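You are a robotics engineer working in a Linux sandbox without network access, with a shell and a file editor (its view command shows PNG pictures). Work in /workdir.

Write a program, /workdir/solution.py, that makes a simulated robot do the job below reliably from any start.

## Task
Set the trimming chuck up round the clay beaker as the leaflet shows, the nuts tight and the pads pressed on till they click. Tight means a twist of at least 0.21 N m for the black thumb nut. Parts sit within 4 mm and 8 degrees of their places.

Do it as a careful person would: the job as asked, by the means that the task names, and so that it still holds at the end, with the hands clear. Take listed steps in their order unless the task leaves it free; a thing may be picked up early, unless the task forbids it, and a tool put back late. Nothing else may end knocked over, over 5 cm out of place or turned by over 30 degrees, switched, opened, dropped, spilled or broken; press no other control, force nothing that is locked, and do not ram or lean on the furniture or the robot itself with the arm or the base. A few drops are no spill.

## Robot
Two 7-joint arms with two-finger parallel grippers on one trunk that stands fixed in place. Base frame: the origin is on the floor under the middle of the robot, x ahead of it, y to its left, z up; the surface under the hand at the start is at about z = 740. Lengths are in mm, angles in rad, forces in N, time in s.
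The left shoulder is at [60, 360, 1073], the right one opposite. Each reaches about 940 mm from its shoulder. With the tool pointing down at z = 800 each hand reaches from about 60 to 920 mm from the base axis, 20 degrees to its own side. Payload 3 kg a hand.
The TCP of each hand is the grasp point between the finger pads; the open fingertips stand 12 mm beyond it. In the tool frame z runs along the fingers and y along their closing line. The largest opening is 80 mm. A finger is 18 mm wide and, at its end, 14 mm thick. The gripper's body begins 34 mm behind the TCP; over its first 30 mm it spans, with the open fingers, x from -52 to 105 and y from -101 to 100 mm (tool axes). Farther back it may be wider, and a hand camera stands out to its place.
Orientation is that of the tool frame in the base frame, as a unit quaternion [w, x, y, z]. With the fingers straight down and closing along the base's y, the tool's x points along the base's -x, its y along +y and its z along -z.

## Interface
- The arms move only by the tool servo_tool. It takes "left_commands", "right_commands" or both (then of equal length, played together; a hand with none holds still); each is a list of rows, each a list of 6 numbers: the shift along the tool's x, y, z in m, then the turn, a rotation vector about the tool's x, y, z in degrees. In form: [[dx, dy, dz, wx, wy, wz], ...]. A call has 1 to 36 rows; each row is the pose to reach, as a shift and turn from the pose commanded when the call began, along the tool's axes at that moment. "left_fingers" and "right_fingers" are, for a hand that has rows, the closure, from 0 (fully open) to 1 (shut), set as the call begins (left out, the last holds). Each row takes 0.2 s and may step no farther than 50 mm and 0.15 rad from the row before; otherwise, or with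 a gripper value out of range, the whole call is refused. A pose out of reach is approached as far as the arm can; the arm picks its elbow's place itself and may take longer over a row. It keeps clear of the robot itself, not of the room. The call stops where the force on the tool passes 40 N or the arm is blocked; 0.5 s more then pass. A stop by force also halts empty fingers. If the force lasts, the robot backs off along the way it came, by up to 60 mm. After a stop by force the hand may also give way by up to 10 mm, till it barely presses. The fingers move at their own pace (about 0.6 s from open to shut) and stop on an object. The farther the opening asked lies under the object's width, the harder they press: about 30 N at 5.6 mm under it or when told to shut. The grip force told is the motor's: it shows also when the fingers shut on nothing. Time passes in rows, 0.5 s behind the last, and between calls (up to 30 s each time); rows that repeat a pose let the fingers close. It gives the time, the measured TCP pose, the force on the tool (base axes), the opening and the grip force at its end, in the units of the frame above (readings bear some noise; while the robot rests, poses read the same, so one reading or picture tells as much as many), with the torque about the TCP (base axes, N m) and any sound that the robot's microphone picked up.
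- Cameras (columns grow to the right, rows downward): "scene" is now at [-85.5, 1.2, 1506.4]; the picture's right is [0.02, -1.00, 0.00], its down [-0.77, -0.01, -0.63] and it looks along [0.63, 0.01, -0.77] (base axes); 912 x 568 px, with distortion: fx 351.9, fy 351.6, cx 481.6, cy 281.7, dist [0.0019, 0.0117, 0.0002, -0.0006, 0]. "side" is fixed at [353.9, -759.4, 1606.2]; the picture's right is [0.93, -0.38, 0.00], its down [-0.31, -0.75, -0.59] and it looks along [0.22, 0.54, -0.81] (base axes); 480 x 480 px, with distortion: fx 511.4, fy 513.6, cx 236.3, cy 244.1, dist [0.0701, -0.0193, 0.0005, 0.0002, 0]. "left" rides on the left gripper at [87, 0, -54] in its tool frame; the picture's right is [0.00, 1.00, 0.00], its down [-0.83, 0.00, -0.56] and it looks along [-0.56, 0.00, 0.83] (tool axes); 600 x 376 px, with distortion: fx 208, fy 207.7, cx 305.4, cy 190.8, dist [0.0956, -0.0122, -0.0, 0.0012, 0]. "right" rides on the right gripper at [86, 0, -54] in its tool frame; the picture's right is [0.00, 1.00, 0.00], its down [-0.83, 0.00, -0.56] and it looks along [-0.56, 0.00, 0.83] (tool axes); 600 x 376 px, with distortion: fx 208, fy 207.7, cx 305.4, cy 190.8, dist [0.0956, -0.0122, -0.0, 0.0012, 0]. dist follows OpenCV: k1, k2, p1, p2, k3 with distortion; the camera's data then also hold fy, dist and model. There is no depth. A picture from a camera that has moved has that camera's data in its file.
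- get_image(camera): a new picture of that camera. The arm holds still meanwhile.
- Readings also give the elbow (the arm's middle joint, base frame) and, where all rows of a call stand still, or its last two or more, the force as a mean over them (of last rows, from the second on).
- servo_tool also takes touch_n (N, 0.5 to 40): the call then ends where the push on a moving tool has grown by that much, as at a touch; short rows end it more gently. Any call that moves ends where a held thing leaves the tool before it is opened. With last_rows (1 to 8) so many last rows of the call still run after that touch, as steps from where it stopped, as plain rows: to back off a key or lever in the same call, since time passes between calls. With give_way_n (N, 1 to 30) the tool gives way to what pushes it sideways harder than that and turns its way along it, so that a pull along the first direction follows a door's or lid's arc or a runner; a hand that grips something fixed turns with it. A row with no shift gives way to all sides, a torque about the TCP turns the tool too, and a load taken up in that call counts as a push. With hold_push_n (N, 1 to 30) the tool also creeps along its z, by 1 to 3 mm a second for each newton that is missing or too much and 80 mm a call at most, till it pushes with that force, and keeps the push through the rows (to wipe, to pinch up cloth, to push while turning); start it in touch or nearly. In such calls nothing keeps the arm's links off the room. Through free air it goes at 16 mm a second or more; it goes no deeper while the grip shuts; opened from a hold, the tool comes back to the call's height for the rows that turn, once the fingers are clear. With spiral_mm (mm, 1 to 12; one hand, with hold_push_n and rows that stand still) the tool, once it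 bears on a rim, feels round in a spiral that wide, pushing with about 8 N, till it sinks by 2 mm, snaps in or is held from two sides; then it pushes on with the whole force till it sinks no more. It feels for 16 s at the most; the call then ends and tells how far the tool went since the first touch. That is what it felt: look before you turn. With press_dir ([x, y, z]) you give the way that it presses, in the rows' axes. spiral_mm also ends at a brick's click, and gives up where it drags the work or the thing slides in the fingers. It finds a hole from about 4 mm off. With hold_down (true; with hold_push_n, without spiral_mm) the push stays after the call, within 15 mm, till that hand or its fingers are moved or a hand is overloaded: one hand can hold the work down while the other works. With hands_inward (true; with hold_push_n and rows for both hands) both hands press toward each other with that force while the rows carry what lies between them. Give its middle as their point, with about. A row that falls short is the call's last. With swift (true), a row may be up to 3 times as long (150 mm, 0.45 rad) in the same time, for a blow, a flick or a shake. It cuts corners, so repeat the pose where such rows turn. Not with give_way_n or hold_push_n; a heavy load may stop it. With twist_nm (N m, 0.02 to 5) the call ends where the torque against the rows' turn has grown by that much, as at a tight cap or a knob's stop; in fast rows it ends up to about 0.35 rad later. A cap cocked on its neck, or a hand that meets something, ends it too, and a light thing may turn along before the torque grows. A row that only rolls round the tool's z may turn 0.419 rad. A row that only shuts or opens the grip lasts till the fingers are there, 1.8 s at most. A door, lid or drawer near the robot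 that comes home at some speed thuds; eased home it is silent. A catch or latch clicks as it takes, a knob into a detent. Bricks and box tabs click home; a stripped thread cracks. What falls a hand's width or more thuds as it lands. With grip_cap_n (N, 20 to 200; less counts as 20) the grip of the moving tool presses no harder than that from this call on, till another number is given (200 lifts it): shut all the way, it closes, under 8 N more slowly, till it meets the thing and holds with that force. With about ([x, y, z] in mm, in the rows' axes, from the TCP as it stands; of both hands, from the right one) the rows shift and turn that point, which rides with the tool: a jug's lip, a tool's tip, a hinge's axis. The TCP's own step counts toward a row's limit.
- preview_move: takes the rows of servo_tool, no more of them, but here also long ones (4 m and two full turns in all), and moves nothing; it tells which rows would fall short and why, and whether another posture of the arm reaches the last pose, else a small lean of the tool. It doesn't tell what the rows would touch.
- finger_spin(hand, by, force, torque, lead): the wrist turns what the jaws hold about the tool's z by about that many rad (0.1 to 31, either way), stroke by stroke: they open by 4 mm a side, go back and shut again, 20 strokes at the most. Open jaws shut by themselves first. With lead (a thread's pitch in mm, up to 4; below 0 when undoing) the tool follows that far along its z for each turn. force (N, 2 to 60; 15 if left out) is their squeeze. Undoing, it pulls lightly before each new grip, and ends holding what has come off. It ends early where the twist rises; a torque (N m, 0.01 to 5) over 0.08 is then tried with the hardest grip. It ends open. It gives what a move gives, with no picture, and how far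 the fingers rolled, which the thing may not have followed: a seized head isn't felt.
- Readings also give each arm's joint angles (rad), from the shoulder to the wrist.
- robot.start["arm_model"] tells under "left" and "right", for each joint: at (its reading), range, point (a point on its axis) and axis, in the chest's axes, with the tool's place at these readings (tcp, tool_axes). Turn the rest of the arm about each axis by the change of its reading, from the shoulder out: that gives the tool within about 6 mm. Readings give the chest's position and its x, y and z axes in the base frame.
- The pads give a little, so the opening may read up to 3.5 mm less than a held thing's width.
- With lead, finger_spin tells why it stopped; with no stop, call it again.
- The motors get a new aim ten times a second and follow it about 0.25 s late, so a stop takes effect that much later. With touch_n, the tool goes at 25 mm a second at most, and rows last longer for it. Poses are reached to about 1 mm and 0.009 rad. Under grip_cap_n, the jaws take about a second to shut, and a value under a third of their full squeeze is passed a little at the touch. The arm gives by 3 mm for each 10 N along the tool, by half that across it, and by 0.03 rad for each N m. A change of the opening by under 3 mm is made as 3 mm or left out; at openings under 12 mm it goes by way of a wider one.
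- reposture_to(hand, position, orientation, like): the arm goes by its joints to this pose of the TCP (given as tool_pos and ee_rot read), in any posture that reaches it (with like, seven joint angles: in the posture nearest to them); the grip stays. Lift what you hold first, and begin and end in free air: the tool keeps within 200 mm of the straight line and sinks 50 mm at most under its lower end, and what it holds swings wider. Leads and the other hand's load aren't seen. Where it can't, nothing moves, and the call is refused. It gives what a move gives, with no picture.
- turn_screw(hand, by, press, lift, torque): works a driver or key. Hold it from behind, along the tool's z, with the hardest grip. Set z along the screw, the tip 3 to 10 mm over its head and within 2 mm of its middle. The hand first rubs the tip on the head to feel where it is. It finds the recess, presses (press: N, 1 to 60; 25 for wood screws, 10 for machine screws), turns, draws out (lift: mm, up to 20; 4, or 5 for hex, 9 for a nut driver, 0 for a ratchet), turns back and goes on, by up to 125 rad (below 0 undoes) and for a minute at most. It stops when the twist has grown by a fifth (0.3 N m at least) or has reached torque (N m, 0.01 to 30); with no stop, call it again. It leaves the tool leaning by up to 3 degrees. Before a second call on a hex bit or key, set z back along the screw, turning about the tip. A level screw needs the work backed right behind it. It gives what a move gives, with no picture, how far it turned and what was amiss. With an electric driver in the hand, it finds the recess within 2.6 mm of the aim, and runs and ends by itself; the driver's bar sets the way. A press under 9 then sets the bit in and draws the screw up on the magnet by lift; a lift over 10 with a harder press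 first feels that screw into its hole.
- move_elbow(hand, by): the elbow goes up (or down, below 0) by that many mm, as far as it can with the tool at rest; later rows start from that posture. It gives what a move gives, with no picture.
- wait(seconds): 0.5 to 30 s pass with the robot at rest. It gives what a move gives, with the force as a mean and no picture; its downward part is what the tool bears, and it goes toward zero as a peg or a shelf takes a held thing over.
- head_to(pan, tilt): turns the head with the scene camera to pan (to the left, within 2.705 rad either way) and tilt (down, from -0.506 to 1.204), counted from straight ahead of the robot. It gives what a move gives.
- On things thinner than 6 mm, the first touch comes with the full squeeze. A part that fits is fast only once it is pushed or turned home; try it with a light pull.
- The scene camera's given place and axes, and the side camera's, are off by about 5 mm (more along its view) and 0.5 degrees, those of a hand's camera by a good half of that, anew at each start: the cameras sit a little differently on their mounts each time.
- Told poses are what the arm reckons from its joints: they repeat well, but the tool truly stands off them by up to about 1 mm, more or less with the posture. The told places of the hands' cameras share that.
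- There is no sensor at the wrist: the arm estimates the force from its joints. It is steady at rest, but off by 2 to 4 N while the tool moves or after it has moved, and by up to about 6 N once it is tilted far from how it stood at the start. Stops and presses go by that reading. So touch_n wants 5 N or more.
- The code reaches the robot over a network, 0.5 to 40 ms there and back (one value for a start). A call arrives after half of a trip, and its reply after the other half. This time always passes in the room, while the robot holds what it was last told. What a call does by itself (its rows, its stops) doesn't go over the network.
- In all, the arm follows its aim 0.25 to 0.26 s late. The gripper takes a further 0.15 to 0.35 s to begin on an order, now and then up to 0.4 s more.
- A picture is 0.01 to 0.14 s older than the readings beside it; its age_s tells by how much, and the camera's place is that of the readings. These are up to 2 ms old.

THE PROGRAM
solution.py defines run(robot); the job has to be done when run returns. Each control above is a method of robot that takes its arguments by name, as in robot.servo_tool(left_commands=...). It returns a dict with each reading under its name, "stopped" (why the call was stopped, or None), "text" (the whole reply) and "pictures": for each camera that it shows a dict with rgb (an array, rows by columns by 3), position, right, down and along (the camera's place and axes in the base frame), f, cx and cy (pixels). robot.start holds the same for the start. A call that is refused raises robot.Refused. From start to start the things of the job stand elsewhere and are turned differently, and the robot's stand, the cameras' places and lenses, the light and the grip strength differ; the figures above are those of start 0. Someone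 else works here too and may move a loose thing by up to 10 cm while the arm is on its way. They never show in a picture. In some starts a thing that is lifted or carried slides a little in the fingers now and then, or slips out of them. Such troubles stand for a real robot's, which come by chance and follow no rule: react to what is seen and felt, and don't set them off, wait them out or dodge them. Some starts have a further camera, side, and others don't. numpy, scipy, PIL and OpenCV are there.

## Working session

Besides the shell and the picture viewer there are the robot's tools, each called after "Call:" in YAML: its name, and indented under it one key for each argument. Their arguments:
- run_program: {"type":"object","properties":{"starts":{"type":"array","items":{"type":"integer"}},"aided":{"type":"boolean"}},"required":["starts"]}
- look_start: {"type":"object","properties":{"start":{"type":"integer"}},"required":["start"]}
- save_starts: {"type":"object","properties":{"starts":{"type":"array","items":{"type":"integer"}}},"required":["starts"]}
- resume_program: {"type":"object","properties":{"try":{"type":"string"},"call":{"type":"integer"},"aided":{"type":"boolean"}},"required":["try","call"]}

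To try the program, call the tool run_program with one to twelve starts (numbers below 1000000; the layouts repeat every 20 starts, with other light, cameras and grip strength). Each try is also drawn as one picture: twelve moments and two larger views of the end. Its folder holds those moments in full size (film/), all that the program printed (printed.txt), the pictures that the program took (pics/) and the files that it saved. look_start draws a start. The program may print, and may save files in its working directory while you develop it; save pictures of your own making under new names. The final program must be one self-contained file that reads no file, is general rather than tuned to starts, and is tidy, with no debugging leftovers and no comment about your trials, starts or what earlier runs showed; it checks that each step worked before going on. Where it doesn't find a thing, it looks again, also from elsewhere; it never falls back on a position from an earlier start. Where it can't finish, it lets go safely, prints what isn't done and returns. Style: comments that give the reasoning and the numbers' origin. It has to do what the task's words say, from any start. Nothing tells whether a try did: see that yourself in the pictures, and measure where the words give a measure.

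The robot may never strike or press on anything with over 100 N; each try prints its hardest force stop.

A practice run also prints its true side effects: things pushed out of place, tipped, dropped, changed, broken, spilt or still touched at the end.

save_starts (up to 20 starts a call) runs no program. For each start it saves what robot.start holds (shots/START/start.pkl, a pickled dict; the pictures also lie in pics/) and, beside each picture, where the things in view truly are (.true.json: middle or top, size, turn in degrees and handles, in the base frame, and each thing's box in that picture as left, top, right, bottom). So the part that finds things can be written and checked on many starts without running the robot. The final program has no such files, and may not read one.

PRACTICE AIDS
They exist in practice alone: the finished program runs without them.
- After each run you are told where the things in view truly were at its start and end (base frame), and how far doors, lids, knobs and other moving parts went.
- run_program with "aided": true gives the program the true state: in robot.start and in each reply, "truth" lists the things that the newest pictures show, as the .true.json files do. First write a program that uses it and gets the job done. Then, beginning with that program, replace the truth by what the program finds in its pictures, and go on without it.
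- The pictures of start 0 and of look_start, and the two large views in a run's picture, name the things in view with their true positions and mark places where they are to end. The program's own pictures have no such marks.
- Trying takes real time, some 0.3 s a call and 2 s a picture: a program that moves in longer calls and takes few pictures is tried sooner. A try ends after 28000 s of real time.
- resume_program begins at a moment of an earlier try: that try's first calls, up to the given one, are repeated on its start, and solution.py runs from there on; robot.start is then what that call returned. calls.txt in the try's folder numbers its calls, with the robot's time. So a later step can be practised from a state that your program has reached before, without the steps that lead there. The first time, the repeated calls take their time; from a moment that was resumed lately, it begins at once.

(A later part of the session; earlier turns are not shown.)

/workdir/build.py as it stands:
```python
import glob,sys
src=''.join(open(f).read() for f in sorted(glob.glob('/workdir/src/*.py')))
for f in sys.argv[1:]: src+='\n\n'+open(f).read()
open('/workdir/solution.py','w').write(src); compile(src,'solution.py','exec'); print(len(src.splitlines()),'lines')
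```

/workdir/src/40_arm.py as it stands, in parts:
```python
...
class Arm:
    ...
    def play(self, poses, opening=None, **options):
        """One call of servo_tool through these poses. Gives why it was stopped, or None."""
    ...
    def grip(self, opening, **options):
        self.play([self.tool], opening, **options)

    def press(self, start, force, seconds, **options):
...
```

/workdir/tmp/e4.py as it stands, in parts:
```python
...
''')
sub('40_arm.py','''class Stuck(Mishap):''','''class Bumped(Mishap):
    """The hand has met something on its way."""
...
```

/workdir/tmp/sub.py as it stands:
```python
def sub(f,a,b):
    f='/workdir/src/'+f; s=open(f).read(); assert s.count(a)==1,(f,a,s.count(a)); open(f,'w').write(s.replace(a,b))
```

```bash
cd /workdir; cat src/60_planning.py
```

```text
# ----------------------------------------------------------------------------
# Choosing grips. Everything on the bench stands on it, so a hand that is clear in some pose
# can also come straight down to that pose: only the end poses need checking.
# ----------------------------------------------------------------------------

# The arm takes the part with the tool at `pick` and the fingers opened so wide, and brings it to `frame`.
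Plan = collections.namedtuple('Plan', 'cost arm part pick opening frame')
RELEASE = 8  # the fingers open this much wider than a part to let it go
UPRIGHT = np.eye(3)


def on_side(part):
    """The rotation of a round part that lies, or of a jaw that stands on end."""
    return turn(Y, 105 if part.kind is CONE else 90)


def finger_tip_depth(pitch):
    """How far the pads' lowest corner (12 mm ahead of the TCP, 9 mm aside) lies under the TCP."""
    return 12 * np.cos(np.radians(pitch)) + 9 * abs(np.sin(np.radians(pitch)))


def reach_cost(arm, tool, obstacles):
    """What speaks against this tool pose for the arm and the hand's body; infinite if it can't be."""
    joints = arm.posture(tool)
    # A hand that leans far may reach a pose, and yet not the one over it from which it has to come.
    if joints is None or angle(tool[:3, 2], -Z) > 35 and arm.posture(shifted(tool, 90 * Z)) is None:
        return np.inf
    _, points, axes = arm.chain(joints)
    # The wrist and the forearm lie within 60 mm of these points.
    wrist = np.vstack([points[4] + np.outer((-50, 0, 50), axes[5]), steps(points[4], points[3], 80)])
    room = min(clearance(wrist, obstacles, 75) - 60, clearance(to_world(tool, HAND_SKIN), obstacles))
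    slack = np.minimum(joints - arm.model['range'][:, 0], arm.model['range'][:, 1] - joints).min()
    straight = ramp(-joints[3], -1.2, -0.85) + ramp(-joints[5], -0.4, -0.18)
    cost = 2 * straight + abs(joints[2]) + abs(joints[4]) / 3 + 2 * ramp(-slack, -0.5, -0.15)
    across = ramp(-arm.sign * tool[1, 3], 0, 400)  # toward the other arm, which waits on its own side
    return np.inf if room < 4 else cost + 2 * across + 2 * ramp(-room, -12, -4)


def finger_room(tool, opening, obstacles):
    return clearance(to_world(tool, finger_skin(round(opening))), obstacles)


def width_of(part, tool):
    """Its length if the fingers close along its axis, else its width."""
    return part.shape.high[2] if abs(part.axis @ tool[:3, 1]) > 0.7 else part.kind.width


def grips(bench, part, pitches, skews=(np.eye(4),), by_faces=False):
    """Ways to hold the part, in groups that differ only in the side from which the hand comes."""
    kind, frame, tilt = part.kind, part.frame, angle(part.axis, Z)
    if kind is JAW:
        centres, sides = [(x, 0, kind.grips[0]) for x in (0, 15, -15, 28, -28)], (0, 180)
        by_faces = abs(frame[2, 1]) > 0.7  # from its narrow side it is stood on end, and can then be laid flat
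    else:
        # The sides include those from which a lying part can be held, or one that stands close by the rack.
        frame = pose(frame[:3, 3], swing(Z, part.axis) @ turn(Z, 90 + heading(part.axis if tilt > 5 else bench.board[:3, 0])))
        centres, sides = [(0, 0, height) for height in kind.grips], (0, 180) if by_faces else range(0, 360, 15)
    if by_faces:
        frame = frame @ pose(kind.shape.middle, turn(X, -90 * np.sign(frame[2, 1]))) @ pose((kind.width / 2 - kind.band[1]) * Z)
    choices = [((pitch / 17) ** 2 + 0.6 * rank, centre, pitch) for rank, centre in enumerate(centres) for pitch in pitches]
    for cost, centre, pitch in sorted(choices):
        group = []
        for side, skew in itertools.product(sides, skews):
            tool = frame @ pose(centre + (finger_tip_depth(pitch) - 12) * Z, attitude(side, pitch)) @ skew
            lean = angle(tool[:3, 2], -Z)
            if lean > 62 or abs(tool[2, 1]) > 0.45:
                continue
            tips = to_world(tool, finger_skin(round(width_of(part, tool) + 10)))
            tool[2, 3] += max(0, 1.2 - np.min(tips[:, 2] - np.minimum(bench.ground(tips), part.middle[2] + 6)))
            line = to_local(tool, to_world(frame, np.linspace(*[(*centre[:2], end) for end in kind.band], 50)))
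            held = np.mean((np.abs(line[:, 0]) < 9) & (line[:, 2] > -7) & (line[:, 2] < 12)) * np.ptp(kind.band)
            if held > min(4.5, 0.55 * np.ptp(kind.band)):
                group.append((lean / 40 + 2 * (1 - min(held / min(10, np.ptp(kind.band)), 1)), tool))
        yield cost, group


def best_picks(bench, arm, part, group, least_room=1.0):
    """The two cheapest tool poses of the group that the arm can take, as (cost, tool, opening)."""
    obstacles, near = bench.obstacles(), bench.things(part) + bench.bystanders + bench.floors[1:]
    if part.kind is WASHER:
        near = [body for body in near if body.shape is not PEG or np.linalg.norm(body.middle - part.middle) > 20]
    picks = []
    for cost, tool in group:
        x, y, z = to_local(tool, part.skin).T
        span = np.max(2 * np.abs(y), where=(np.abs(x) < 11) & (z < 12), initial=width_of(part, tool))  # more if askew
        rooms = [(finger_room(tool, span + spare, near), spare) for spare in (12, 6)]
        # The pads may land up to a millimetre off, on a neighbour as on the part itself.
        room, spare = max(rooms, key=lambda pair: min(pair[0], pair[1] / 2))
        if room > least_room:
            cost += 2 * ramp(-min(room, spare / 2), -5, -1) + reach_cost(arm, tool, obstacles) + 2 * bench.misses_with(tool)
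            picks.append((cost, tool, min(span + spare, FULL_OPENING)))
    return sorted([pick for pick in picks if pick[0] < np.inf], key=lambda pick: pick[0])[:2]


def placing_cost(bench, arm, part, pick, frame, fall):
    """What speaks against bringing the part to this pose. It may be let go up to `fall` above it."""
    tool, obstacles = frame @ inverse(part.frame) @ pick, bench.obstacles(part)
    for height in np.arange(1, fall + 1.1, 2):
        room = finger_room(shifted(tool, height * Z), width_of(part, pick) + RELEASE, obstacles)
        if room > 1:
            twist = abs(arm.bearing(tool)[0] - arm.bearing(pick)[0])
            return height / 3 + ramp(-room, -4, -1) + twist / 200 + reach_cost(arm, tool, obstacles)
    return np.inf


def turned_frames(frame, step):
    return [frame @ pose(rotation=turn(Z, yaw)) for yaw in range(0, 360, step)]


def plan_fitting(bench, arms, part, frame):
    """The best plan that takes the part straight to its place, or None."""
    kind, best = part.kind, None
    steepest, fall = {POST: 50, PAD: 45, NUT: 40}.get(kind, 30), 0 if kind in (PAD, NUT) else 6
    frames = [frame] if kind is JAW else turned_frames(frame, 15)
    for base, group in grips(bench, part, range(-steepest, steepest + 1, 5)):
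        if best and base + 1.5 > best.cost:
            break
        for arm in arms:
            for cost, pick, opening in best_picks(bench, arm, part, group):
                for end in frames if not best or base + cost < best.cost else ():
                    total = base + cost + placing_cost(bench, arm, part, pick, end, fall)
                    if total < (best.cost if best else np.inf):
                        best = Plan(total, arm, part, pick, opening, end)
    return best


def plan_either_way(bench, arms, part, frame):
    """The same, where either end of a lying part may become its top."""
    plan = plan_fitting(bench, arms, part, frame)
    if plan is None and part.either_way and angle(part.axis, Z) > 55:
        part.frame = reversed_pose(part, X).frame
        plan = plan_fitting(bench, arms, part, frame)
    return plan


def free_spots(bench, part, shunned):
    """A few level places with room round them, away from the shunned things; roomy ones in easy reach first."""
    def room(spot):
        to_plate = np.linalg.norm((spot - bench.plate.middle)[:2]) - 120 if spot[2] < BOARD_TOP + 1 else np.inf
        return min(clearance(spot[None] + 8 * Z, bench.things(part, bench.plate), 90), to_plate)

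    def ranked(spots):
        spots = [spot for spot in spots if room(spot) > max(part.shape.radius + 14, 32)
                 and clearance(spot[None], shunned, 130) >= 130 and not bench.misses_at(spot, 70)]
        return sorted(spots, key=lambda spot: np.hypot(spot[0] - 520, spot[1] / 2)
                      + np.linalg.norm(spot - part.middle) / 4 - 2 * room(spot))

    spots = ranked(to_world(bench.board, (x, y, 0)) for x in range(-145, 110, 40) for y in range(-320, 321, 40))[:6]
    if part.kind in (CONE, WASHER, NUT, PAD, SPINNER) and not shunned:  # at the plate's rim the hand can lean far
        spots += ranked(to_world(bench.plate.frame @ station, (-95, 0, SEAT)) for station in STATIONS)
    return spots


def hand_up(part, pick, rotation):
    """The part's rotation, with a round part spun about its axis till the hand that holds it so is uppermost."""
    reach = (pick[:3, 2] - pick[:3, 0] / 100) @ part.frame[:3, :3]  # along the axis, the camera's side decides
    return rotation if part.kind is JAW else rotation @ turn(Z, heading(-rotation[2]) - heading(reach))


def plans_to_lay_down(bench, arm, part, pick, opening, rotation, spots):
    """Plans that put the part, held so, on one of the spots with this rotation, and turned as suits the arm."""
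    rotation = hand_up(part, pick, rotation)
    # The fingertips may reach under a part on its side. It then drops the last bit, and can't roll off between them.
    tips, skin = (to_local(part.frame, points) @ rotation[2] for points in (to_world(pick, finger_skin(30)), part.skin))
    fall = np.clip(skin.min() - tips.min() + 0.5, 0, 12 if abs(rotation[2, 2]) < 0.5 else 0)
    for spot in spots:
        frames = [shifted(bench.rested(part.kind, spot, turn(Z, yaw) @ rotation).frame, fall * Z) for yaw in range(0, 360, 30)]
        costs = [placing_cost(bench, arm, part, pick, frame, 0) for frame in frames]
        yield from (Plan(costs[i], arm, part, pick, opening, frames[i]) for i in np.argsort(costs)[:4] if costs[i] < 5)


def plans_to_shift(bench, arms, part, rotation, shunned=(), least_room=1.0, **manner):
    """Plans that take the part up and put it on a free spot with this rotation."""
    spots = free_spots(bench, part, shunned)
    picks = [(base + cost, arm, pick, opening) for base, group in grips(bench, part, range(-140, 141, 10), **manner)
             for arm in arms for cost, pick, opening in best_picks(bench, arm, part, group, least_room)]

    def ease(pick):
        """The turn of the part is best shared evenly between the leans at both ends."""
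        cost, _, tool, _ = pick
        reaches = tool[:3, 2], hand_up(part, tool, rotation) @ part.frame[:3, :3].T @ tool[:3, 2]
        return sum(angle(reach, -Z) ** 2 for reach in reaches) / 17 ** 2 + cost / 2

    for _, arm, pick, opening in sorted(picks, key=ease)[:8]:
        yield from plans_to_lay_down(bench, arm, part, pick, opening, rotation, spots)


def plans_to_stand(bench, arms, part, shunned=()):
    """The same for standing it up. If the hand can't lean that far, a squat part rocks the last bit by itself."""
    for tilt in (0, 12, 24) if part.kind in (CONE, NUT, SPINNER) else (0, 12) if part.kind is PAD else (0,):
        yield from plans_to_shift(bench, arms, part, turn(Y, tilt), shunned)


def outcome(bench, plan):
    """The part as it comes to rest where the plan lets it go."""
    kind, rotation = plan.part.kind, plan.frame[:3, :3]
    rocking = swing(rotation[:, 2], Z) if angle(rotation[:, 2], Z) < 30 else np.eye(3)
    return bench.rested(kind, to_world(plan.frame, kind.shape.middle), rocking @ rotation)


def plans_to_prepare(bench, arms, parts, frame):
    """Plans for parts that can't go straight to their place: they get a better pose, or more room."""
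    def leads_on(plan, onward):
        before, plan.part.frame = plan.part.frame, outcome(bench, plan).frame
        found = onward(plan.part)
        plan.part.frame = before
        return found

    def fits(part):
        return plan_either_way(bench, arms, part, frame) is not None

    def fits_or_stands(part):
        return fits(part) or any(plans_to_stand(bench, arms, part))

    for part in parts:
        plans = plans_to_shift(bench, arms, part, on_side(part)) if part.kind is POST else plans_to_stand(bench, arms, part)
        yield from (plan for plan in itertools.islice(plans, 8) if leads_on(plan, fits))
    for part in parts:
        neighbours = sorted((body for body in bench.loose if body is not part and body.kind not in (POST, WASHER)),
                            key=lambda body: np.linalg.norm(body.middle - part.middle) - body.shape.radius)
        for other in neighbours:
            if part.distance(other.middle[None])[0] < min(55 + 1.5 * other.shape.radius, 125):
                yield from plans_to_stand(bench, arms, other, shunned=[part])
    for part in parts:
        if angle(part.axis, Z) > 50:
            yield from plans_to_stand(bench, arms, part) if part.kind is not POST else ()
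            plans = itertools.islice(plans_to_shift(bench, arms, part, on_side(part)), 12)
            yield from (plan for plan in plans if leads_on(plan, fits_or_stands))
    # Last, to bring a part into the open as it is, the fingers may take it by its ends, sit askew or brush a neighbour.
    aside = [pose(shift * X) for shift in (7, -7)] + [pose(rotation=turn(X, roll)) for roll in (15, -15)]
    askew = [pose(rotation=turn(Z, yaw)) for yaw in (20, -20, 40, -40)]
    for manner, part in itertools.product(({}, {'skews': aside}, {'skews': askew}, {'least_room': -1.5}), parts):
        for by_faces in [False] * bool(manner) + [True] * (part.kind in (POST, PAD, SPINNER)):
            yield from plans_to_shift(bench, arms, part, part.frame[:3, :3], by_faces=by_faces, **manner)


def nut_grip(foot, yaw, pitch):
    """The pads, 19 mm long, cover the nut's rim both where its thread begins and where it ends."""
    return pose(foot + (NUT.grips[0] + 3 + finger_tip_depth(pitch) - 12) * Z, attitude(yaw, pitch))


def plan_strokes(bench, arms, nut, foot):
    """An arm, a pitch, and the yaws from and to which it can turn the nut about its stud; or None."""
    obstacles, best = bench.obstacles(nut), (-np.inf, None)
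    for pitch, arm in itertools.product(sorted(range(-30, 31, 5), key=abs), arms):
        if best[0] > 140 - 2 * abs(pitch) and pitch:
            break
        yaws = arm.easy_yaw(foot) + np.arange(160, -161, -10)  # clockwise is toward lower yaws
        costs = np.array([reach_cost(arm, nut_grip(foot, yaw, pitch), obstacles) for yaw in yaws])
        for first, last in itertools.combinations(range(len(yaws)), 2):
            worth = 10 * (last - first) - 2 * abs(pitch) - 15 * costs[first:last + 1].max() - abs(first + last - 32) / 9
            if 4 <= last - first <= 16 and worth > best[0]:
                best = worth, (arm, pitch, yaws[first], yaws[last])
    return best[1]


def plan_push(bench, arms, point):
    """An arm, and the tool pose in which its shut fingertips stand on the point."""
    choices = []
    for arm, yaw, pitch in itertools.product(arms, range(0, 360, 30), (0, 10, -10)):
        tool = pose(point, attitude(yaw, pitch)) @ pose(-12 * Z)
        way = np.linalg.norm(arm.tool[:3, 3] - point) / 200 + abs(arm.bearing(tool)[0] - arm.bearing(arm.tool)[0]) / 200
        choices.append((reach_cost(arm, tool, bench.obstacles()) + abs(pitch) / 3 + way, arm, tool))
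    return min(choices, key=lambda choice: choice[0])[1:]


def plan_looks(bench, arms, part):
    """Two arms and tool poses from which the part is seen closely, plainly and from different sides, if in reach."""
    others, obstacles = bench.things(part), bench.obstacles()
    points = part.skin[::7]
    choices = []
    for arm, yaw, ahead in itertools.product(arms, range(0, 360, 30), (0, 50, 100, -40)):
        for height in (40, 65, 90, 120):
            tool = pose(part.middle + (height + part.shape.radius) * Z, attitude(yaw)) @ pose(ahead * X)
            eye = to_world(tool, arm.mount[:3, 3])
            cost = np.linalg.norm(eye - part.middle) / 40 + angle(part.middle - eye, tool[:3, :3] @ arm.mount[:3, 2]) / 15
            choices.append((cost + abs(arm.bearing(tool)[0] - arm.easy_yaw(tool[:3, 3])) / 100, arm, tool, eye))

    @functools.cache
    def hindrance(index):
        _, arm, tool, eye = choices[index]
        if clearance(to_world(tool, arm.skin(FULL_OPENING)), obstacles) < 15:
            return np.inf
        return reach_cost(arm, tool, obstacles) + 8 * hidden(eye, points, others).mean() + 4 * bench.misses_with(tool)

    def cheapest(extra):
        best = np.inf, None
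        for cost, index in sorted((choice[0] + extra(choice), index) for index, choice in enumerate(choices)):
            if cost < best[0]:
                best = min(best, (cost + hindrance(index), index), key=lambda pair: pair[0])
        return None if best[1] is None else choices[best[1]]

    if not (first := cheapest(lambda choice: 0)):
        return ()
    side = (first[3] - part.middle) * (1, 1, 0)
    second = cheapest(lambda choice: abs(angle((choice[3] - part.middle) * (1, 1, 0), side) - 90) / 12
                      + 3 * (choice[1] is not first[1]))
    return first[1:3], second[1:3]
```

```bash
cd /workdir; cat > tmp/e1.py <<'EOF'
from sub import sub
sub('40_arm.py',"""        self.play([self.tool], opening, **options)
""","""        if self.play([self.tool], opening, **options):  # a stop by force halts the fingers too
            self.play([self.tool], opening, **options)
""")
EOF
./py tmp/e1.py; ./py build.py dbg.py; cp src/*.py keep/src14/; df -h . | tail -1; du -sh runs
```

```text
2244 lines
/dev/vda        252G   12G   70G  14% /
9.1G	runs
```

Call:
run_program:
  starts: [80,62,64,70,74,75,76,78,79,87,88,93]

```text
start 80: the program ran to its end; ended at 1993 s after 1267 calls; force stops 0; side effects: none; picture: runs/031_start80/film.png
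truly, at the start (base frame, mm): chuck plate middle [565.0, -75.0, 789.0], turned -90.0 degrees; chuck jaw middle [548.0, 126.0, 761.0], turned 54.0 degrees; nylon washer middle [580.0, -245.0, 766.0], turned -90.0 degrees; steel chuck post middle [655.0, -265.0, 787.0], turned -90.0 degrees; chuck jaw middle [571.0, 343.0, 749.0], turned -178.0 degrees; nylon washer middle [580.0, -295.0, 766.0], turned -90.0 degrees; steel chuck post middle [655.0, -320.0, 787.0], turned -90.0 degrees; chuck jaw middle [671.0, 225.0, 761.0], turned -135.0 degrees; nylon washer middle [580.0, -345.0, 766.0], turned -90.0 degrees; steel chuck post middle [655.0, -375.0, 787.0], turned -90.0 degrees; cork mat middle [435.0, 105.0, 758.0], turned -90.0 degrees; wooden centring cone middle [401.0, 200.0, 771.0], turned 47.0 degrees; upturned clay beaker middle [429.0, 346.0, 768.0], turned -174.0 degrees; brass trimming spinner middle [406.0, 37.0, 762.0], turned 111.0 degrees; black thumb nut middle [534.0, -256.0, 760.0], turned 126.0 degrees; rubber pad middle [417.0, -108.0, 765.0], turned 118.0 degrees
truly, at the end (base frame, mm): chuck plate middle [566.0, -74.0, 789.0], turned -92.0 degrees; chuck jaw middle [637.0, -75.0, 791.0], turned -2.0 degrees; nylon washer middle [659.0, -76.0, 802.0], turned -92.0 degrees; steel chuck post middle [545.0, -36.0, 817.0], turned -97.0 degrees; chuck jaw middle [531.0, -10.0, 791.0], turned 118.0 degrees; nylon washer middle [517.0, -154.0, 802.0], turned -32.0 degrees; steel chuck post middle [609.0, -74.0, 817.0], turned -90.0 degrees; chuck jaw middle [529.0, -134.0, 791.0], turned -121.0 degrees; nylon washer middle [521.0, 9.0, 802.0], turned -1.0 degrees; steel chuck post middle [545.0, -109.0, 817.0], turned -121.0 degrees; cork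 mat middle [565.0, -74.0, 788.0], turned -75.0 degrees; wooden centring cone middle [566.0, -74.0, 813.0], turned 46.0 degrees; upturned clay beaker middle [565.0, -75.0, 838.0], turned 7.0 degrees; brass trimming spinner middle [565.0, -74.0, 886.0], turned 109.0 degrees; black thumb nut middle [660.0, -76.0, 812.0], turned 105.0 degrees; rubber pad middle [545.0, -109.0, 849.0], turned 117.0 degrees
The chuck is set up.
calls [1267, 135] cpu 131

start 62: the program ran to its end; ended at 2038 s after 1240 calls; force stops 0; side effects: none; picture: runs/031_start62/film.png
truly, at the start (base frame, mm): chuck plate middle [615.0, 25.0, 789.0], turned -90.0 degrees; chuck jaw middle [751.0, 312.0, 761.0], turned 84.0 degrees; nylon washer middle [630.0, -145.0, 766.0], turned -90.0 degrees; steel chuck post middle [705.0, -165.0, 787.0], turned -90.0 degrees; chuck jaw middle [568.0, 261.0, 761.0], turned 148.0 degrees; nylon washer middle [630.0, -195.0, 766.0], turned -90.0 degrees; steel chuck post middle [705.0, -220.0, 787.0], turned -90.0 degrees; chuck jaw middle [666.0, 350.0, 761.0], turned -20.0 degrees; nylon washer middle [630.0, -245.0, 766.0], turned -90.0 degrees; steel chuck post middle [705.0, -275.0, 787.0], turned -90.0 degrees; cork mat middle [485.0, 205.0, 758.0], turned -90.0 degrees; wooden centring cone middle [537.0, 351.0, 771.0], turned 75.0 degrees; upturned clay beaker middle [454.0, 367.0, 796.0], turned 21.0 degrees; brass trimming spinner middle [455.0, 71.0, 762.0], turned -105.0 degrees; black thumb nut middle [574.0, -147.0, 760.0], turned 169.0 degrees; rubber pad middle [480.0, -145.0, 765.0], turned 90.0 degrees
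truly, at the end (base frame, mm): chuck plate middle [615.0, 25.0, 789.0], turned -90.0 degrees; chuck jaw middle [580.0, -36.0, 791.0], turned -120.0 degrees; nylon washer middle [568.0, -56.0, 802.0], turned -32.0 degrees; steel chuck post middle [658.0, 25.0, 817.0], turned -88.0 degrees; chuck jaw middle [580.0, 87.0, 791.0], turned 119.0 degrees; nylon washer middle [568.0, 107.0, 802.0], turned 14.0 degrees; steel chuck post middle [595.0, -11.0, 817.0], turned -86.0 degrees; chuck jaw middle [687.0, 25.0, 791.0], turned 0.0 degrees; nylon washer middle [709.0, 24.0, 802.0], turned -90.0 degrees; steel chuck post middle [594.0, 61.0, 817.0], turned -107.0 degrees; cork mat middle [614.0, 25.0, 788.0], turned -44.0 degrees; wooden centring cone middle [616.0, 25.0, 813.0], turned 80.0 degrees; upturned clay beaker middle [615.0, 25.0, 838.0], turned 14.0 degrees; brass trimming spinner middle [615.0, 25.0, 886.0], turned -106.0 degrees; black thumb nut middle [709.0, 25.0, 812.0], turned 147.0 degrees; rubber pad middle [594.0, 61.0, 849.0], turned 90.0 degrees
The chuck is set up.
calls [1240, 141] cpu 149

start 64: the program ran to its end; ended at 1818 s after 1099 calls; force stops 0; side effects: none; picture: runs/031_start64/film.png
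truly, at the start (base frame, mm): chuck plate middle [615.0, -25.0, 789.0], turned -90.0 degrees; chuck jaw middle [566.0, 167.0, 761.0], turned 116.0 degrees; nylon washer middle [630.0, -195.0, 766.0], turned -90.0 degrees; steel chuck post middle [705.0, -215.0, 787.0], turned -90.0 degrees; chuck jaw middle [468.0, 325.0, 761.0], turned -99.0 degrees; nylon washer middle [630.0, -245.0, 766.0], turned -90.0 degrees; steel chuck post middle [705.0, -270.0, 787.0], turned -90.0 degrees; chuck jaw middle [608.0, 281.0, 761.0], turned -94.0 degrees; nylon washer middle [630.0, -295.0, 766.0], turned -90.0 degrees; steel chuck post middle [705.0, -325.0, 787.0], turned -90.0 degrees; cork mat middle [485.0, 155.0, 758.0], turned -90.0 degrees; wooden centring cone middle [681.0, 252.0, 771.0], turned -28.0 degrees; upturned clay beaker middle [542.0, 384.0, 784.0], turned -173.0 degrees; brass trimming spinner middle [458.0, 52.0, 762.0], turned 163.0 degrees; black thumb nut middle [555.0, -195.0, 760.0], turned 90.0 degrees; rubber pad middle [480.0, -195.0, 765.0], turned 90.0 degrees
truly, at the end (base frame, mm): chuck plate middle [616.0, -26.0, 789.0], turned -90.0 degrees; chuck jaw middle [580.0, -88.0, 791.0], turned -120.0 degrees; nylon washer middle [569.0, 56.0, 802.0], turned -91.0 degrees; steel chuck post middle [594.0, -63.0, 817.0], turned -89.0 degrees; chuck jaw middle [580.0, 37.0, 791.0], turned 120.0 degrees; nylon washer middle [710.0, -26.0, 802.0], turned -90.0 degrees; steel chuck post middle [595.0, 12.0, 817.0], turned -88.0 degrees; chuck jaw middle [688.0, -26.0, 791.0], turned -1.0 degrees; nylon washer middle [568.0, -107.0, 802.0], turned -60.0 degrees; steel chuck post middle [659.0, -25.0, 817.0], turned -120.0 degrees; cork mat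 middle [616.0, -26.0, 788.0], turned -75.0 degrees; wooden centring cone middle [616.0, -26.0, 813.0], turned -29.0 degrees; upturned clay beaker middle [616.0, -26.0, 838.0], turned 173.0 degrees; brass trimming spinner middle [615.0, -25.0, 886.0], turned 162.0 degrees; black thumb nut middle [569.0, 56.0, 812.0], turned 65.0 degrees; rubber pad middle [594.0, -63.0, 849.0], turned 90.0 degrees
The chuck is set up.
calls [1099, 133] cpu 120

start 70: the program ran to its end; ended at 1879 s after 1121 calls; force stops 0; side effects: none; picture: runs/031_start70/film.png
truly, at the start (base frame, mm): chuck plate middle [665.0, 25.0, 789.0], turned -90.0 degrees; chuck jaw middle [639.0, 233.0, 761.0], turned -3.0 degrees; nylon washer middle [680.0, -145.0, 766.0], turned -90.0 degrees; steel chuck post middle [755.0, -165.0, 787.0], turned -90.0 degrees; chuck jaw middle [692.0, 310.0, 761.0], turned 120.0 degrees; nylon washer middle [680.0, -195.0, 766.0], turned -90.0 degrees; steel chuck post middle [755.0, -220.0, 787.0], turned -90.0 degrees; chuck jaw middle [660.0, 447.0, 749.0], turned 154.0 degrees; nylon washer middle [680.0, -245.0, 766.0], turned -90.0 degrees; steel chuck post middle [755.0, -275.0, 787.0], turned -90.0 degrees; cork mat middle [482.0, 219.0, 757.0], turned -172.0 degrees; wooden centring cone middle [580.0, 326.0, 771.0], turned 81.0 degrees; upturned clay beaker middle [558.0, 460.0, 769.0], turned -178.0 degrees; brass trimming spinner middle [520.0, 110.0, 762.0], turned -90.0 degrees; black thumb nut middle [630.0, -147.0, 760.0], turned -63.0 degrees; rubber pad middle [547.0, -146.0, 765.0], turned 175.0 degrees
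truly, at the end (base frame, mm): chuck plate middle [665.0, 26.0, 789.0], turned -90.0 degrees; chuck jaw middle [738.0, 26.0, 791.0], turned 0.0 degrees; nylon washer middle [618.0, -56.0, 802.0], turned -30.0 degrees; steel chuck post middle [644.0, 64.0, 817.0], turned -104.0 degrees; chuck jaw middle [629.0, -35.0, 791.0], turned -120.0 degrees; nylon washer middle [760.0, 25.0, 802.0], turned -62.0 degrees; steel chuck post middle [709.0, 26.0, 817.0], turned -89.0 degrees; chuck jaw middle [630.0, 88.0, 791.0], turned 120.0 degrees; nylon washer middle [619.0, 107.0, 802.0], turned 1.0 degrees; steel chuck post middle [644.0, -10.0, 817.0], turned -88.0 degrees; cork mat middle [666.0, 26.0, 788.0], turned 157.0 degrees; wooden centring cone middle [665.0, 26.0, 813.0], turned 81.0 degrees; upturned clay beaker middle [664.0, 25.0, 838.0], turned 123.0 degrees; brass trimming spinner middle [664.0, 25.0, 886.0], turned -91.0 degrees; black thumb nut middle [759.0, 25.0, 812.0], turned -73.0 degrees; rubber pad middle [644.0, -10.0, 849.0], turned 175.0 degrees
The chuck is set up.
calls [1121, 135] cpu 151

start 74: the program ran to its end; ended at 1917 s after 1219 calls; force stops 0; side effects: none; picture: runs/031_start74/film.png
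truly, at the start (base frame, mm): chuck plate middle [615.0, 25.0, 789.0], turned -90.0 degrees; chuck jaw middle [684.0, 213.0, 761.0], turned 150.0 degrees; nylon washer middle [630.0, -145.0, 766.0], turned -90.0 degrees; steel chuck post middle [705.0, -165.0, 787.0], turned -90.0 degrees; chuck jaw middle [549.0, 251.0, 761.0], turned -107.0 degrees; nylon washer middle [630.0, -195.0, 766.0], turned -90.0 degrees; steel chuck post middle [705.0, -220.0, 787.0], turned -90.0 degrees; chuck jaw middle [710.0, 357.0, 761.0], turned -23.0 degrees; nylon washer middle [630.0, -245.0, 766.0], turned -90.0 degrees; steel chuck post middle [705.0, -275.0, 787.0], turned -90.0 degrees; cork mat middle [485.0, 205.0, 758.0], turned -90.0 degrees; wooden centring cone middle [469.0, 344.0, 771.0], turned 134.0 degrees; upturned clay beaker middle [572.0, 446.0, 784.0], turned 173.0 degrees; brass trimming spinner middle [470.0, 110.0, 762.0], turned -90.0 degrees; black thumb nut middle [456.0, -104.0, 760.0], turned -174.0 degrees; rubber pad middle [513.0, -172.0, 765.0], turned -155.0 degrees
truly, at the end (base frame, mm): chuck plate middle [614.0, 24.0, 789.0], turned -90.0 degrees; chuck jaw middle [578.0, -39.0, 791.0], turned -120.0 degrees; nylon washer middle [568.0, 106.0, 802.0], turned -90.0 degrees; steel chuck post middle [657.0, 25.0, 817.0], turned -90.0 degrees; chuck jaw middle [579.0, 86.0, 791.0], turned 119.0 degrees; nylon washer middle [708.0, 24.0, 802.0], turned -89.0 degrees; steel chuck post middle [594.0, 60.0, 817.0], turned -105.0 degrees; chuck jaw middle [686.0, 24.0, 791.0], turned 0.0 degrees; nylon washer middle [567.0, -57.0, 802.0], turned -47.0 degrees; steel chuck post middle [593.0, -13.0, 817.0], turned -89.0 degrees; cork mat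 middle [615.0, 24.0, 788.0], turned -74.0 degrees; wooden centring cone middle [614.0, 24.0, 813.0], turned 130.0 degrees; upturned clay beaker middle [615.0, 24.0, 838.0], turned 178.0 degrees; brass trimming spinner middle [616.0, 25.0, 886.0], turned -90.0 degrees; black thumb nut middle [567.0, -57.0, 812.0], turned 163.0 degrees; rubber pad middle [657.0, 25.0, 849.0], turned -155.0 degrees
The chuck is set up.
calls [1219, 135] cpu 123

start 75: the program ran to its end; ended at 1762 s after 1034 calls; force stops 0; side effects: none; picture: runs/031_start75/film.png
truly, at the start (base frame, mm): chuck plate middle [615.0, -75.0, 789.0], turned -90.0 degrees; chuck jaw middle [623.0, 105.0, 761.0], turned -34.0 degrees; nylon washer middle [630.0, -245.0, 766.0], turned -90.0 degrees; steel chuck post middle [705.0, -265.0, 787.0], turned -90.0 degrees; chuck jaw middle [642.0, 332.0, 755.0], turned -53.0 degrees; nylon washer middle [630.0, -295.0, 766.0], turned -90.0 degrees; steel chuck post middle [705.0, -320.0, 787.0], turned -90.0 degrees; chuck jaw middle [706.0, 183.0, 761.0], turned 1.0 degrees; nylon washer middle [630.0, -345.0, 766.0], turned -90.0 degrees; steel chuck post middle [705.0, -375.0, 787.0], turned -90.0 degrees; cork mat middle [485.0, 105.0, 758.0], turned -90.0 degrees; wooden centring cone middle [497.0, 176.0, 771.0], turned 104.0 degrees; upturned clay beaker middle [507.0, 326.0, 784.0], turned 96.0 degrees; brass trimming spinner middle [456.0, -35.0, 762.0], turned 38.0 degrees; black thumb nut middle [551.0, -282.0, 760.0], turned 66.0 degrees; rubber pad middle [502.0, -242.0, 765.0], turned 111.0 degrees
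truly, at the end (base frame, mm): chuck plate middle [615.0, -74.0, 789.0], turned -91.0 degrees; chuck jaw middle [580.0, -11.0, 791.0], turned 119.0 degrees; nylon washer middle [569.0, 8.0, 802.0], turned -91.0 degrees; steel chuck post middle [594.0, -36.0, 817.0], turned -90.0 degrees; chuck jaw middle [578.0, -135.0, 791.0], turned -120.0 degrees; nylon washer middle [709.0, -76.0, 802.0], turned -91.0 degrees; steel chuck post middle [594.0, -110.0, 817.0], turned -90.0 degrees; chuck jaw middle [687.0, -76.0, 791.0], turned -1.0 degrees; nylon washer middle [566.0, -156.0, 802.0], turned -62.0 degrees; steel chuck post middle [658.0, -75.0, 817.0], turned -90.0 degrees; cork mat middle [615.0, -75.0, 788.0], turned -47.0 degrees; wooden centring cone middle [616.0, -74.0, 813.0], turned 108.0 degrees; upturned clay beaker middle [614.0, -74.0, 838.0], turned 98.0 degrees; brass trimming spinner middle [615.0, -74.0, 886.0], turned 36.0 degrees; black thumb nut middle [569.0, 8.0, 812.0], turned 42.0 degrees; rubber pad middle [594.0, -36.0, 849.0], turned 114.0 degrees
The chuck is set up.
calls [1034, 133] cpu 117

start 76: the program ran to its end; ended at 1969 s after 1203 calls; force stops 0; side effects: none; picture: runs/031_start76/film.png
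truly, at the start (base frame, mm): chuck plate middle [565.0, -75.0, 789.0], turned -90.0 degrees; chuck jaw middle [684.0, 107.0, 761.0], turned 174.0 degrees; nylon washer middle [580.0, -245.0, 766.0], turned -90.0 degrees; steel chuck post middle [655.0, -265.0, 787.0], turned -90.0 degrees; chuck jaw middle [649.0, 271.0, 761.0], turned 75.0 degrees; nylon washer middle [580.0, -295.0, 766.0], turned -90.0 degrees; steel chuck post middle [655.0, -320.0, 787.0], turned -90.0 degrees; chuck jaw middle [492.0, 343.0, 749.0], turned -44.0 degrees; nylon washer middle [580.0, -345.0, 766.0], turned -90.0 degrees; steel chuck post middle [655.0, -375.0, 787.0], turned -90.0 degrees; cork mat middle [382.0, 77.0, 757.0], turned 169.0 degrees; wooden centring cone middle [398.0, 293.0, 771.0], turned -93.0 degrees; upturned clay beaker middle [443.0, 166.0, 796.0], turned -127.0 degrees; brass trimming spinner middle [413.0, -82.0, 762.0], turned -32.0 degrees; black thumb nut middle [518.0, -249.0, 760.0], turned 106.0 degrees; rubber pad middle [453.0, -242.0, 765.0], turned -152.0 degrees
truly, at the end (base frame, mm): chuck plate middle [566.0, -73.0, 789.0], turned -91.0 degrees; chuck jaw middle [530.0, -134.0, 791.0], turned -121.0 degrees; nylon washer middle [660.0, -75.0, 802.0], turned -91.0 degrees; steel chuck post middle [546.0, -36.0, 817.0], turned -92.0 degrees; chuck jaw middle [638.0, -75.0, 791.0], turned -1.0 degrees; nylon washer middle [521.0, 9.0, 802.0], turned -152.0 degrees; steel chuck post middle [545.0, -109.0, 817.0], turned -79.0 degrees; chuck jaw middle [532.0, -11.0, 791.0], turned 119.0 degrees; nylon washer middle [517.0, -153.0, 802.0], turned -92.0 degrees; steel chuck post middle [609.0, -74.0, 817.0], turned -92.0 degrees; cork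 mat middle [567.0, -73.0, 788.0], turned 138.0 degrees; wooden centring cone middle [567.0, -73.0, 813.0], turned -92.0 degrees; upturned clay beaker middle [566.0, -74.0, 838.0], turned -131.0 degrees; brass trimming spinner middle [567.0, -75.0, 886.0], turned -36.0 degrees; black thumb nut middle [521.0, 9.0, 812.0], turned 83.0 degrees; rubber pad middle [609.0, -74.0, 849.0], turned -160.0 degrees
Trying again: the jaw is not plainly in its place.
The chuck is set up.
calls [1203, 136] cpu 157

start 78: the program ran to its end; ended at 2057 s after 1218 calls; force stops 0; side effects: none; picture: runs/031_start78/film.png
truly, at the start (base frame, mm): chuck plate middle [565.0, 75.0, 789.0], turned -90.0 degrees; chuck jaw middle [612.0, 255.0, 761.0], turned -180.0 degrees; nylon washer middle [580.0, -95.0, 766.0], turned -90.0 degrees; steel chuck post middle [655.0, -115.0, 787.0], turned -90.0 degrees; chuck jaw middle [505.0, 477.0, 756.0], turned -81.0 degrees; nylon washer middle [580.0, -145.0, 766.0], turned -90.0 degrees; steel chuck post middle [655.0, -170.0, 787.0], turned -90.0 degrees; chuck jaw middle [665.0, 397.0, 761.0], turned -112.0 degrees; nylon washer middle [580.0, -195.0, 766.0], turned -90.0 degrees; steel chuck post middle [655.0, -225.0, 787.0], turned -90.0 degrees; cork mat middle [399.0, 48.0, 758.0], turned -86.0 degrees; wooden centring cone middle [409.0, 463.0, 766.0], turned 164.0 degrees; upturned clay beaker middle [522.0, 365.0, 796.0], turned 162.0 degrees; brass trimming spinner middle [409.0, 191.0, 762.0], turned 48.0 degrees; black thumb nut middle [505.0, -95.0, 760.0], turned 90.0 degrees; rubber pad middle [411.0, -21.0, 765.0], turned 168.0 degrees
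truly, at the end (base frame, mm): chuck plate middle [565.0, 74.0, 789.0], turned -90.0 degrees; chuck jaw middle [528.0, 13.0, 791.0], turned -120.0 degrees; nylon washer middle [658.0, 73.0, 802.0], turned -91.0 degrees; steel chuck post middle [607.0, 73.0, 817.0], turned -92.0 degrees; chuck jaw middle [530.0, 136.0, 791.0], turned 119.0 degrees; nylon washer middle [519.0, 155.0, 802.0], turned -121.0 degrees; steel chuck post middle [544.0, 111.0, 817.0], turned -93.0 degrees; chuck jaw middle [636.0, 73.0, 791.0], turned 0.0 degrees; nylon washer middle [517.0, -7.0, 802.0], turned -61.0 degrees; steel chuck post middle [543.0, 38.0, 817.0], turned -76.0 degrees; cork mat middle [565.0, 73.0, 788.0], turned -60.0 degrees; upturned clay beaker middle [564.0, 73.0, 838.0], turned 146.0 degrees; brass trimming spinner middle [564.0, 73.0, 886.0], turned 48.0 degrees; black thumb nut middle [659.0, 73.0, 812.0], turned 62.0 degrees; rubber pad middle [543.0, 38.0, 849.0], turned 166.0 degrees; black thumb nut middle [517.0, -7.0, 812.0], turned 78.0 degrees
Trying again: the jaw slipped out of the fingers.
Trying again: the post slipped out of the fingers.
Trying again: the beaker slipped out of the fingers.
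The chuck is set up.
calls [1218, 167] cpu 151

start 79: the program ran to its end; ended at 1841 s after 1045 calls; force stops 0; side effects: none; picture: runs/031_start79/film.png
truly, at the start (base frame, mm): chuck plate middle [665.0, 75.0, 789.0], turned -90.0 degrees; chuck jaw middle [757.0, 244.0, 761.0], turned -154.0 degrees; nylon washer middle [680.0, -95.0, 766.0], turned -90.0 degrees; steel chuck post middle [755.0, -115.0, 787.0], turned -90.0 degrees; chuck jaw middle [536.0, 325.0, 761.0], turned 14.0 degrees; nylon washer middle [680.0, -145.0, 766.0], turned -90.0 degrees; steel chuck post middle [755.0, -170.0, 787.0], turned -90.0 degrees; chuck jaw middle [744.0, 449.0, 760.0], turned 135.0 degrees; nylon washer middle [680.0, -195.0, 766.0], turned -90.0 degrees; steel chuck post middle [755.0, -225.0, 787.0], turned -90.0 degrees; cork mat middle [545.0, 248.0, 758.0], turned -173.0 degrees; wooden centring cone middle [594.0, 481.0, 759.0], turned 157.0 degrees; upturned clay beaker middle [682.0, 344.0, 796.0], turned -161.0 degrees; brass trimming spinner middle [512.0, 15.0, 762.0], turned 165.0 degrees; black thumb nut middle [591.0, -80.0, 760.0], turned -77.0 degrees; rubber pad middle [544.0, -99.0, 765.0], turned -94.0 degrees
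truly, at the end (base frame, mm): chuck plate middle [666.0, 75.0, 789.0], turned -91.0 degrees; chuck jaw middle [630.0, 14.0, 791.0], turned -121.0 degrees; nylon washer middle [760.0, 74.0, 802.0], turned -91.0 degrees; steel chuck post middle [645.0, 39.0, 817.0], turned -91.0 degrees; chuck jaw middle [737.0, 75.0, 791.0], turned -1.0 degrees; nylon washer middle [620.0, 157.0, 802.0], turned -151.0 degrees; steel chuck post middle [645.0, 112.0, 817.0], turned -106.0 degrees; chuck jaw middle [631.0, 137.0, 791.0], turned 119.0 degrees; nylon washer middle [618.0, -6.0, 802.0], turned -15.0 degrees; steel chuck post middle [708.0, 75.0, 817.0], turned -89.0 degrees; cork mat middle [666.0, 76.0, 788.0], turned -172.0 degrees; wooden centring cone middle [666.0, 76.0, 813.0], turned 158.0 degrees; upturned clay beaker middle [666.0, 74.0, 838.0], turned -169.0 degrees; brass trimming spinner middle [666.0, 75.0, 886.0], turned 166.0 degrees; black thumb nut middle [760.0, 74.0, 812.0], turned -114.0 degrees; rubber pad middle [708.0, 75.0, 849.0], turned -94.0 degrees
The chuck is set up.
calls [1045, 133] cpu 179

start 87: the program ran to its end; ended at 28 s after 16 calls; force stops 0; side effects: none; picture: runs/031_start87/film.png
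truly, at the start (base frame, mm): chuck plate middle [715.0, -75.0, 789.0], turned -90.0 degrees; chuck jaw middle [837.0, 130.0, 761.0], turned 120.0 degrees; nylon washer middle [730.0, -245.0, 766.0], turned -90.0 degrees; steel chuck post middle [805.0, -265.0, 787.0], turned -90.0 degrees; chuck jaw middle [687.0, 340.0, 749.0], turned -174.0 degrees; nylon washer middle [730.0, -295.0, 766.0], turned -90.0 degrees; steel chuck post middle [805.0, -320.0, 787.0], turned -90.0 degrees; chuck jaw middle [554.0, 280.0, 761.0], turned -9.0 degrees; nylon washer middle [730.0, -345.0, 766.0], turned -90.0 degrees; steel chuck post middle [805.0, -375.0, 787.0], turned -90.0 degrees; cork mat middle [585.0, 105.0, 758.0], turned -90.0 degrees; wooden centring cone middle [658.0, 151.0, 771.0], turned 111.0 degrees; upturned clay beaker middle [809.0, 363.0, 769.0], turned 3.0 degrees; brass trimming spinner middle [570.0, 10.0, 762.0], turned -90.0 degrees; black thumb nut middle [619.0, -236.0, 760.0], turned 90.0 degrees; rubber pad middle [640.0, -284.0, 765.0], turned -114.0 degrees
truly, at the end (base frame, mm): chuck plate middle [715.0, -75.0, 789.0], turned -90.0 degrees; chuck jaw middle [837.0, 130.0, 761.0], turned 120.0 degrees; nylon washer middle [730.0, -245.0, 766.0], turned -90.0 degrees; steel chuck post middle [805.0, -265.0, 787.0], turned -90.0 degrees; chuck jaw middle [687.0, 340.0, 749.0], turned -174.0 degrees; nylon washer middle [730.0, -295.0, 766.0], turned -90.0 degrees; steel chuck post middle [805.0, -320.0, 787.0], turned -90.0 degrees; chuck jaw middle [554.0, 280.0, 761.0], turned -9.0 degrees; nylon washer middle [730.0, -345.0, 766.0], turned -90.0 degrees; steel chuck post middle [805.0, -375.0, 787.0], turned -90.0 degrees;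 cork mat middle [585.0, 105.0, 758.0], turned -90.0 degrees; wooden centring cone middle [658.0, 151.0, 771.0], turned 111.0 degrees; upturned clay beaker middle [809.0, 363.0, 769.0], turned 3.0 degrees; brass trimming spinner middle [570.0, 10.0, 762.0], turned -90.0 degrees; black thumb nut middle [619.0, -236.0, 760.0], turned 90.0 degrees; rubber pad middle [640.0, -284.0, 765.0], turned -114.0 degrees
CRASH     ~~~~~~~~^^^^^^^^^^^^^^^^^^^^
  File "solution.py", line 1620, in fly
    arm.unwind(end)
    ~~~~~~~~~~^^^^^
  File "solution.py", line 848, in unwind
    self.note(self.robot.reposture_to(hand=self.side, position=goal[:3, 3].tolist(), orientation=[w, x, y, z], **like))
              ~~~~~~~~~~~~~~~~~~~~~~~^^^^^^^^^^^^^^^^^^^^^^^^^^^^^^^^^^^^^^^^^^^^^^^^^^^^^^^^^^^^^^^^^^^^^^^^^^^^^^^^^
  File "solution.py", line 2215, in g
    r=getattr(s.r,name)(**k)
           ~~~~~~~~~~~~^^
Refused: it found no way there; nothing moved

Not finished: it found no way there; nothing moved. Fitted so far: {}.
calls [16, 2] cpu 3

start 88: the program ran to its end; ended at 1897 s after 1115 calls; force stops 0; side effects: none; picture: runs/031_start88/film.png
truly, at the start (base frame, mm): chuck plate middle [615.0, 75.0, 789.0], turned -90.0 degrees; chuck jaw middle [741.0, 438.0, 761.0], turned -153.0 degrees; nylon washer middle [630.0, -95.0, 766.0], turned -90.0 degrees; steel chuck post middle [705.0, -115.0, 787.0], turned -90.0 degrees; chuck jaw middle [443.0, 360.0, 761.0], turned -18.0 degrees; nylon washer middle [630.0, -145.0, 766.0], turned -90.0 degrees; steel chuck post middle [705.0, -170.0, 787.0], turned -90.0 degrees; chuck jaw middle [640.0, 445.0, 761.0], turned -64.0 degrees; nylon washer middle [630.0, -195.0, 766.0], turned -90.0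 degrees; steel chuck post middle [705.0, -225.0, 787.0], turned -90.0 degrees; cork mat middle [713.0, 256.0, 758.0], turned -163.0 degrees; wooden centring cone middle [557.0, 305.0, 771.0], turned 79.0 degrees; upturned clay beaker middle [473.0, 520.0, 769.0], turned -1.0 degrees; brass trimming spinner middle [470.0, 160.0, 762.0], turned -90.0 degrees; black thumb nut middle [534.0, -116.0, 760.0], turned 58.0 degrees; rubber pad middle [481.0, -124.0, 765.0], turned -107.0 degrees
truly, at the end (base frame, mm): chuck plate middle [616.0, 75.0, 789.0], turned -91.0 degrees; chuck jaw middle [580.0, 14.0, 791.0], turned -121.0 degrees; nylon washer middle [709.0, 74.0, 802.0], turned -91.0 degrees; steel chuck post middle [659.0, 74.0, 817.0], turned -90.0 degrees; chuck jaw middle [581.0, 138.0, 791.0], turned 119.0 degrees; nylon washer middle [570.0, 157.0, 802.0], turned -91.0 degrees; steel chuck post middle [595.0, 38.0, 817.0], turned -34.0 degrees; chuck jaw middle [688.0, 73.0, 791.0], turned -1.0 degrees; nylon washer middle [568.0, -6.0, 802.0], turned -43.0 degrees; steel chuck post middle [596.0, 113.0, 817.0], turned -74.0 degrees; cork mat middle [616.0, 74.0, 788.0], turned -164.0 degrees; wooden centring cone middle [615.0, 76.0, 813.0], turned 82.0 degrees; upturned clay beaker middle [615.0, 77.0, 838.0], turned -116.0 degrees; brass trimming spinner middle [616.0, 77.0, 886.0], turned -92.0 degrees; black thumb nut middle [710.0, 74.0, 812.0], turned 41.0 degrees; rubber pad middle [595.0, 38.0, 849.0], turned -108.0 degrees
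Trying again: the post slipped out of the fingers.
The chuck is set up.
calls [1115, 145] cpu 242

start 93: the program ran to its end; ended at 1959 s after 1193 calls; force stops 0; side effects: none; picture: runs/031_start93/film.png
truly, at the start (base frame, mm): chuck plate middle [615.0, -75.0, 789.0], turned -90.0 degrees; chuck jaw middle [760.0, 113.0, 760.0], turned 109.0 degrees; nylon washer middle [630.0, -245.0, 766.0], turned -90.0 degrees; steel chuck post middle [705.0, -265.0, 787.0], turned -90.0 degrees; chuck jaw middle [662.0, 175.0, 761.0], turned -180.0 degrees; nylon washer middle [630.0, -295.0, 766.0], turned -90.0 degrees; steel chuck post middle [705.0, -320.0, 787.0], turned -90.0 degrees; chuck jaw middle [655.0, 274.0, 761.0], turned -42.0 degrees; nylon washer middle [630.0, -345.0, 766.0], turned -90.0 degrees; steel chuck post middle [705.0, -375.0, 787.0], turned -90.0 degrees; cork mat middle [428.0, -172.0, 756.0], turned 180.0 degrees; wooden centring cone middle [455.0, 213.0, 771.0], turned -95.0 degrees; upturned clay beaker middle [524.0, 380.0, 768.0], turned 178.0 degrees; brass trimming spinner middle [462.0, 35.0, 762.0], turned 156.0 degrees; black thumb nut middle [555.0, -245.0, 760.0], turned 90.0 degrees; rubber pad middle [512.0, -242.0, 765.0], turned 118.0 degrees
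truly, at the end (base frame, mm): chuck plate middle [615.0, -74.0, 789.0], turned -91.0 degrees; chuck jaw middle [579.0, -135.0, 791.0], turned -121.0 degrees; nylon washer middle [570.0, 8.0, 802.0], turned -91.0 degrees; steel chuck post middle [595.0, -36.0, 817.0], turned -89.0 degrees; chuck jaw middle [581.0, -11.0, 791.0], turned 119.0 degrees; nylon washer middle [567.0, -155.0, 802.0], turned -46.0 degrees; steel chuck post middle [658.0, -75.0, 817.0], turned -88.0 degrees; chuck jaw middle [687.0, -76.0, 791.0], turned 0.0 degrees; nylon washer middle [709.0, -76.0, 802.0], turned -91.0 degrees; steel chuck post middle [595.0, -110.0, 817.0], turned -89.0 degrees; cork mat middle [616.0, -75.0, 788.0], turned -135.0 degrees; wooden centring cone middle [616.0, -75.0, 813.0], turned -95.0 degrees; upturned clay beaker middle [616.0, -75.0, 838.0], turned 88.0 degrees; brass trimming spinner middle [616.0, -74.0, 886.0], turned 155.0 degrees; black thumb nut middle [570.0, 8.0, 812.0], turned 61.0 degrees; rubber pad middle [595.0, -36.0, 849.0], turned 115.0 degrees
Trying again: the arm did not get there.
Trying again: stopped in row 2 (left hand): the held thing left the tool; the commanded pose is now the measured one.
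The chuck is set up.
calls [1193, 152] cpu 144
```

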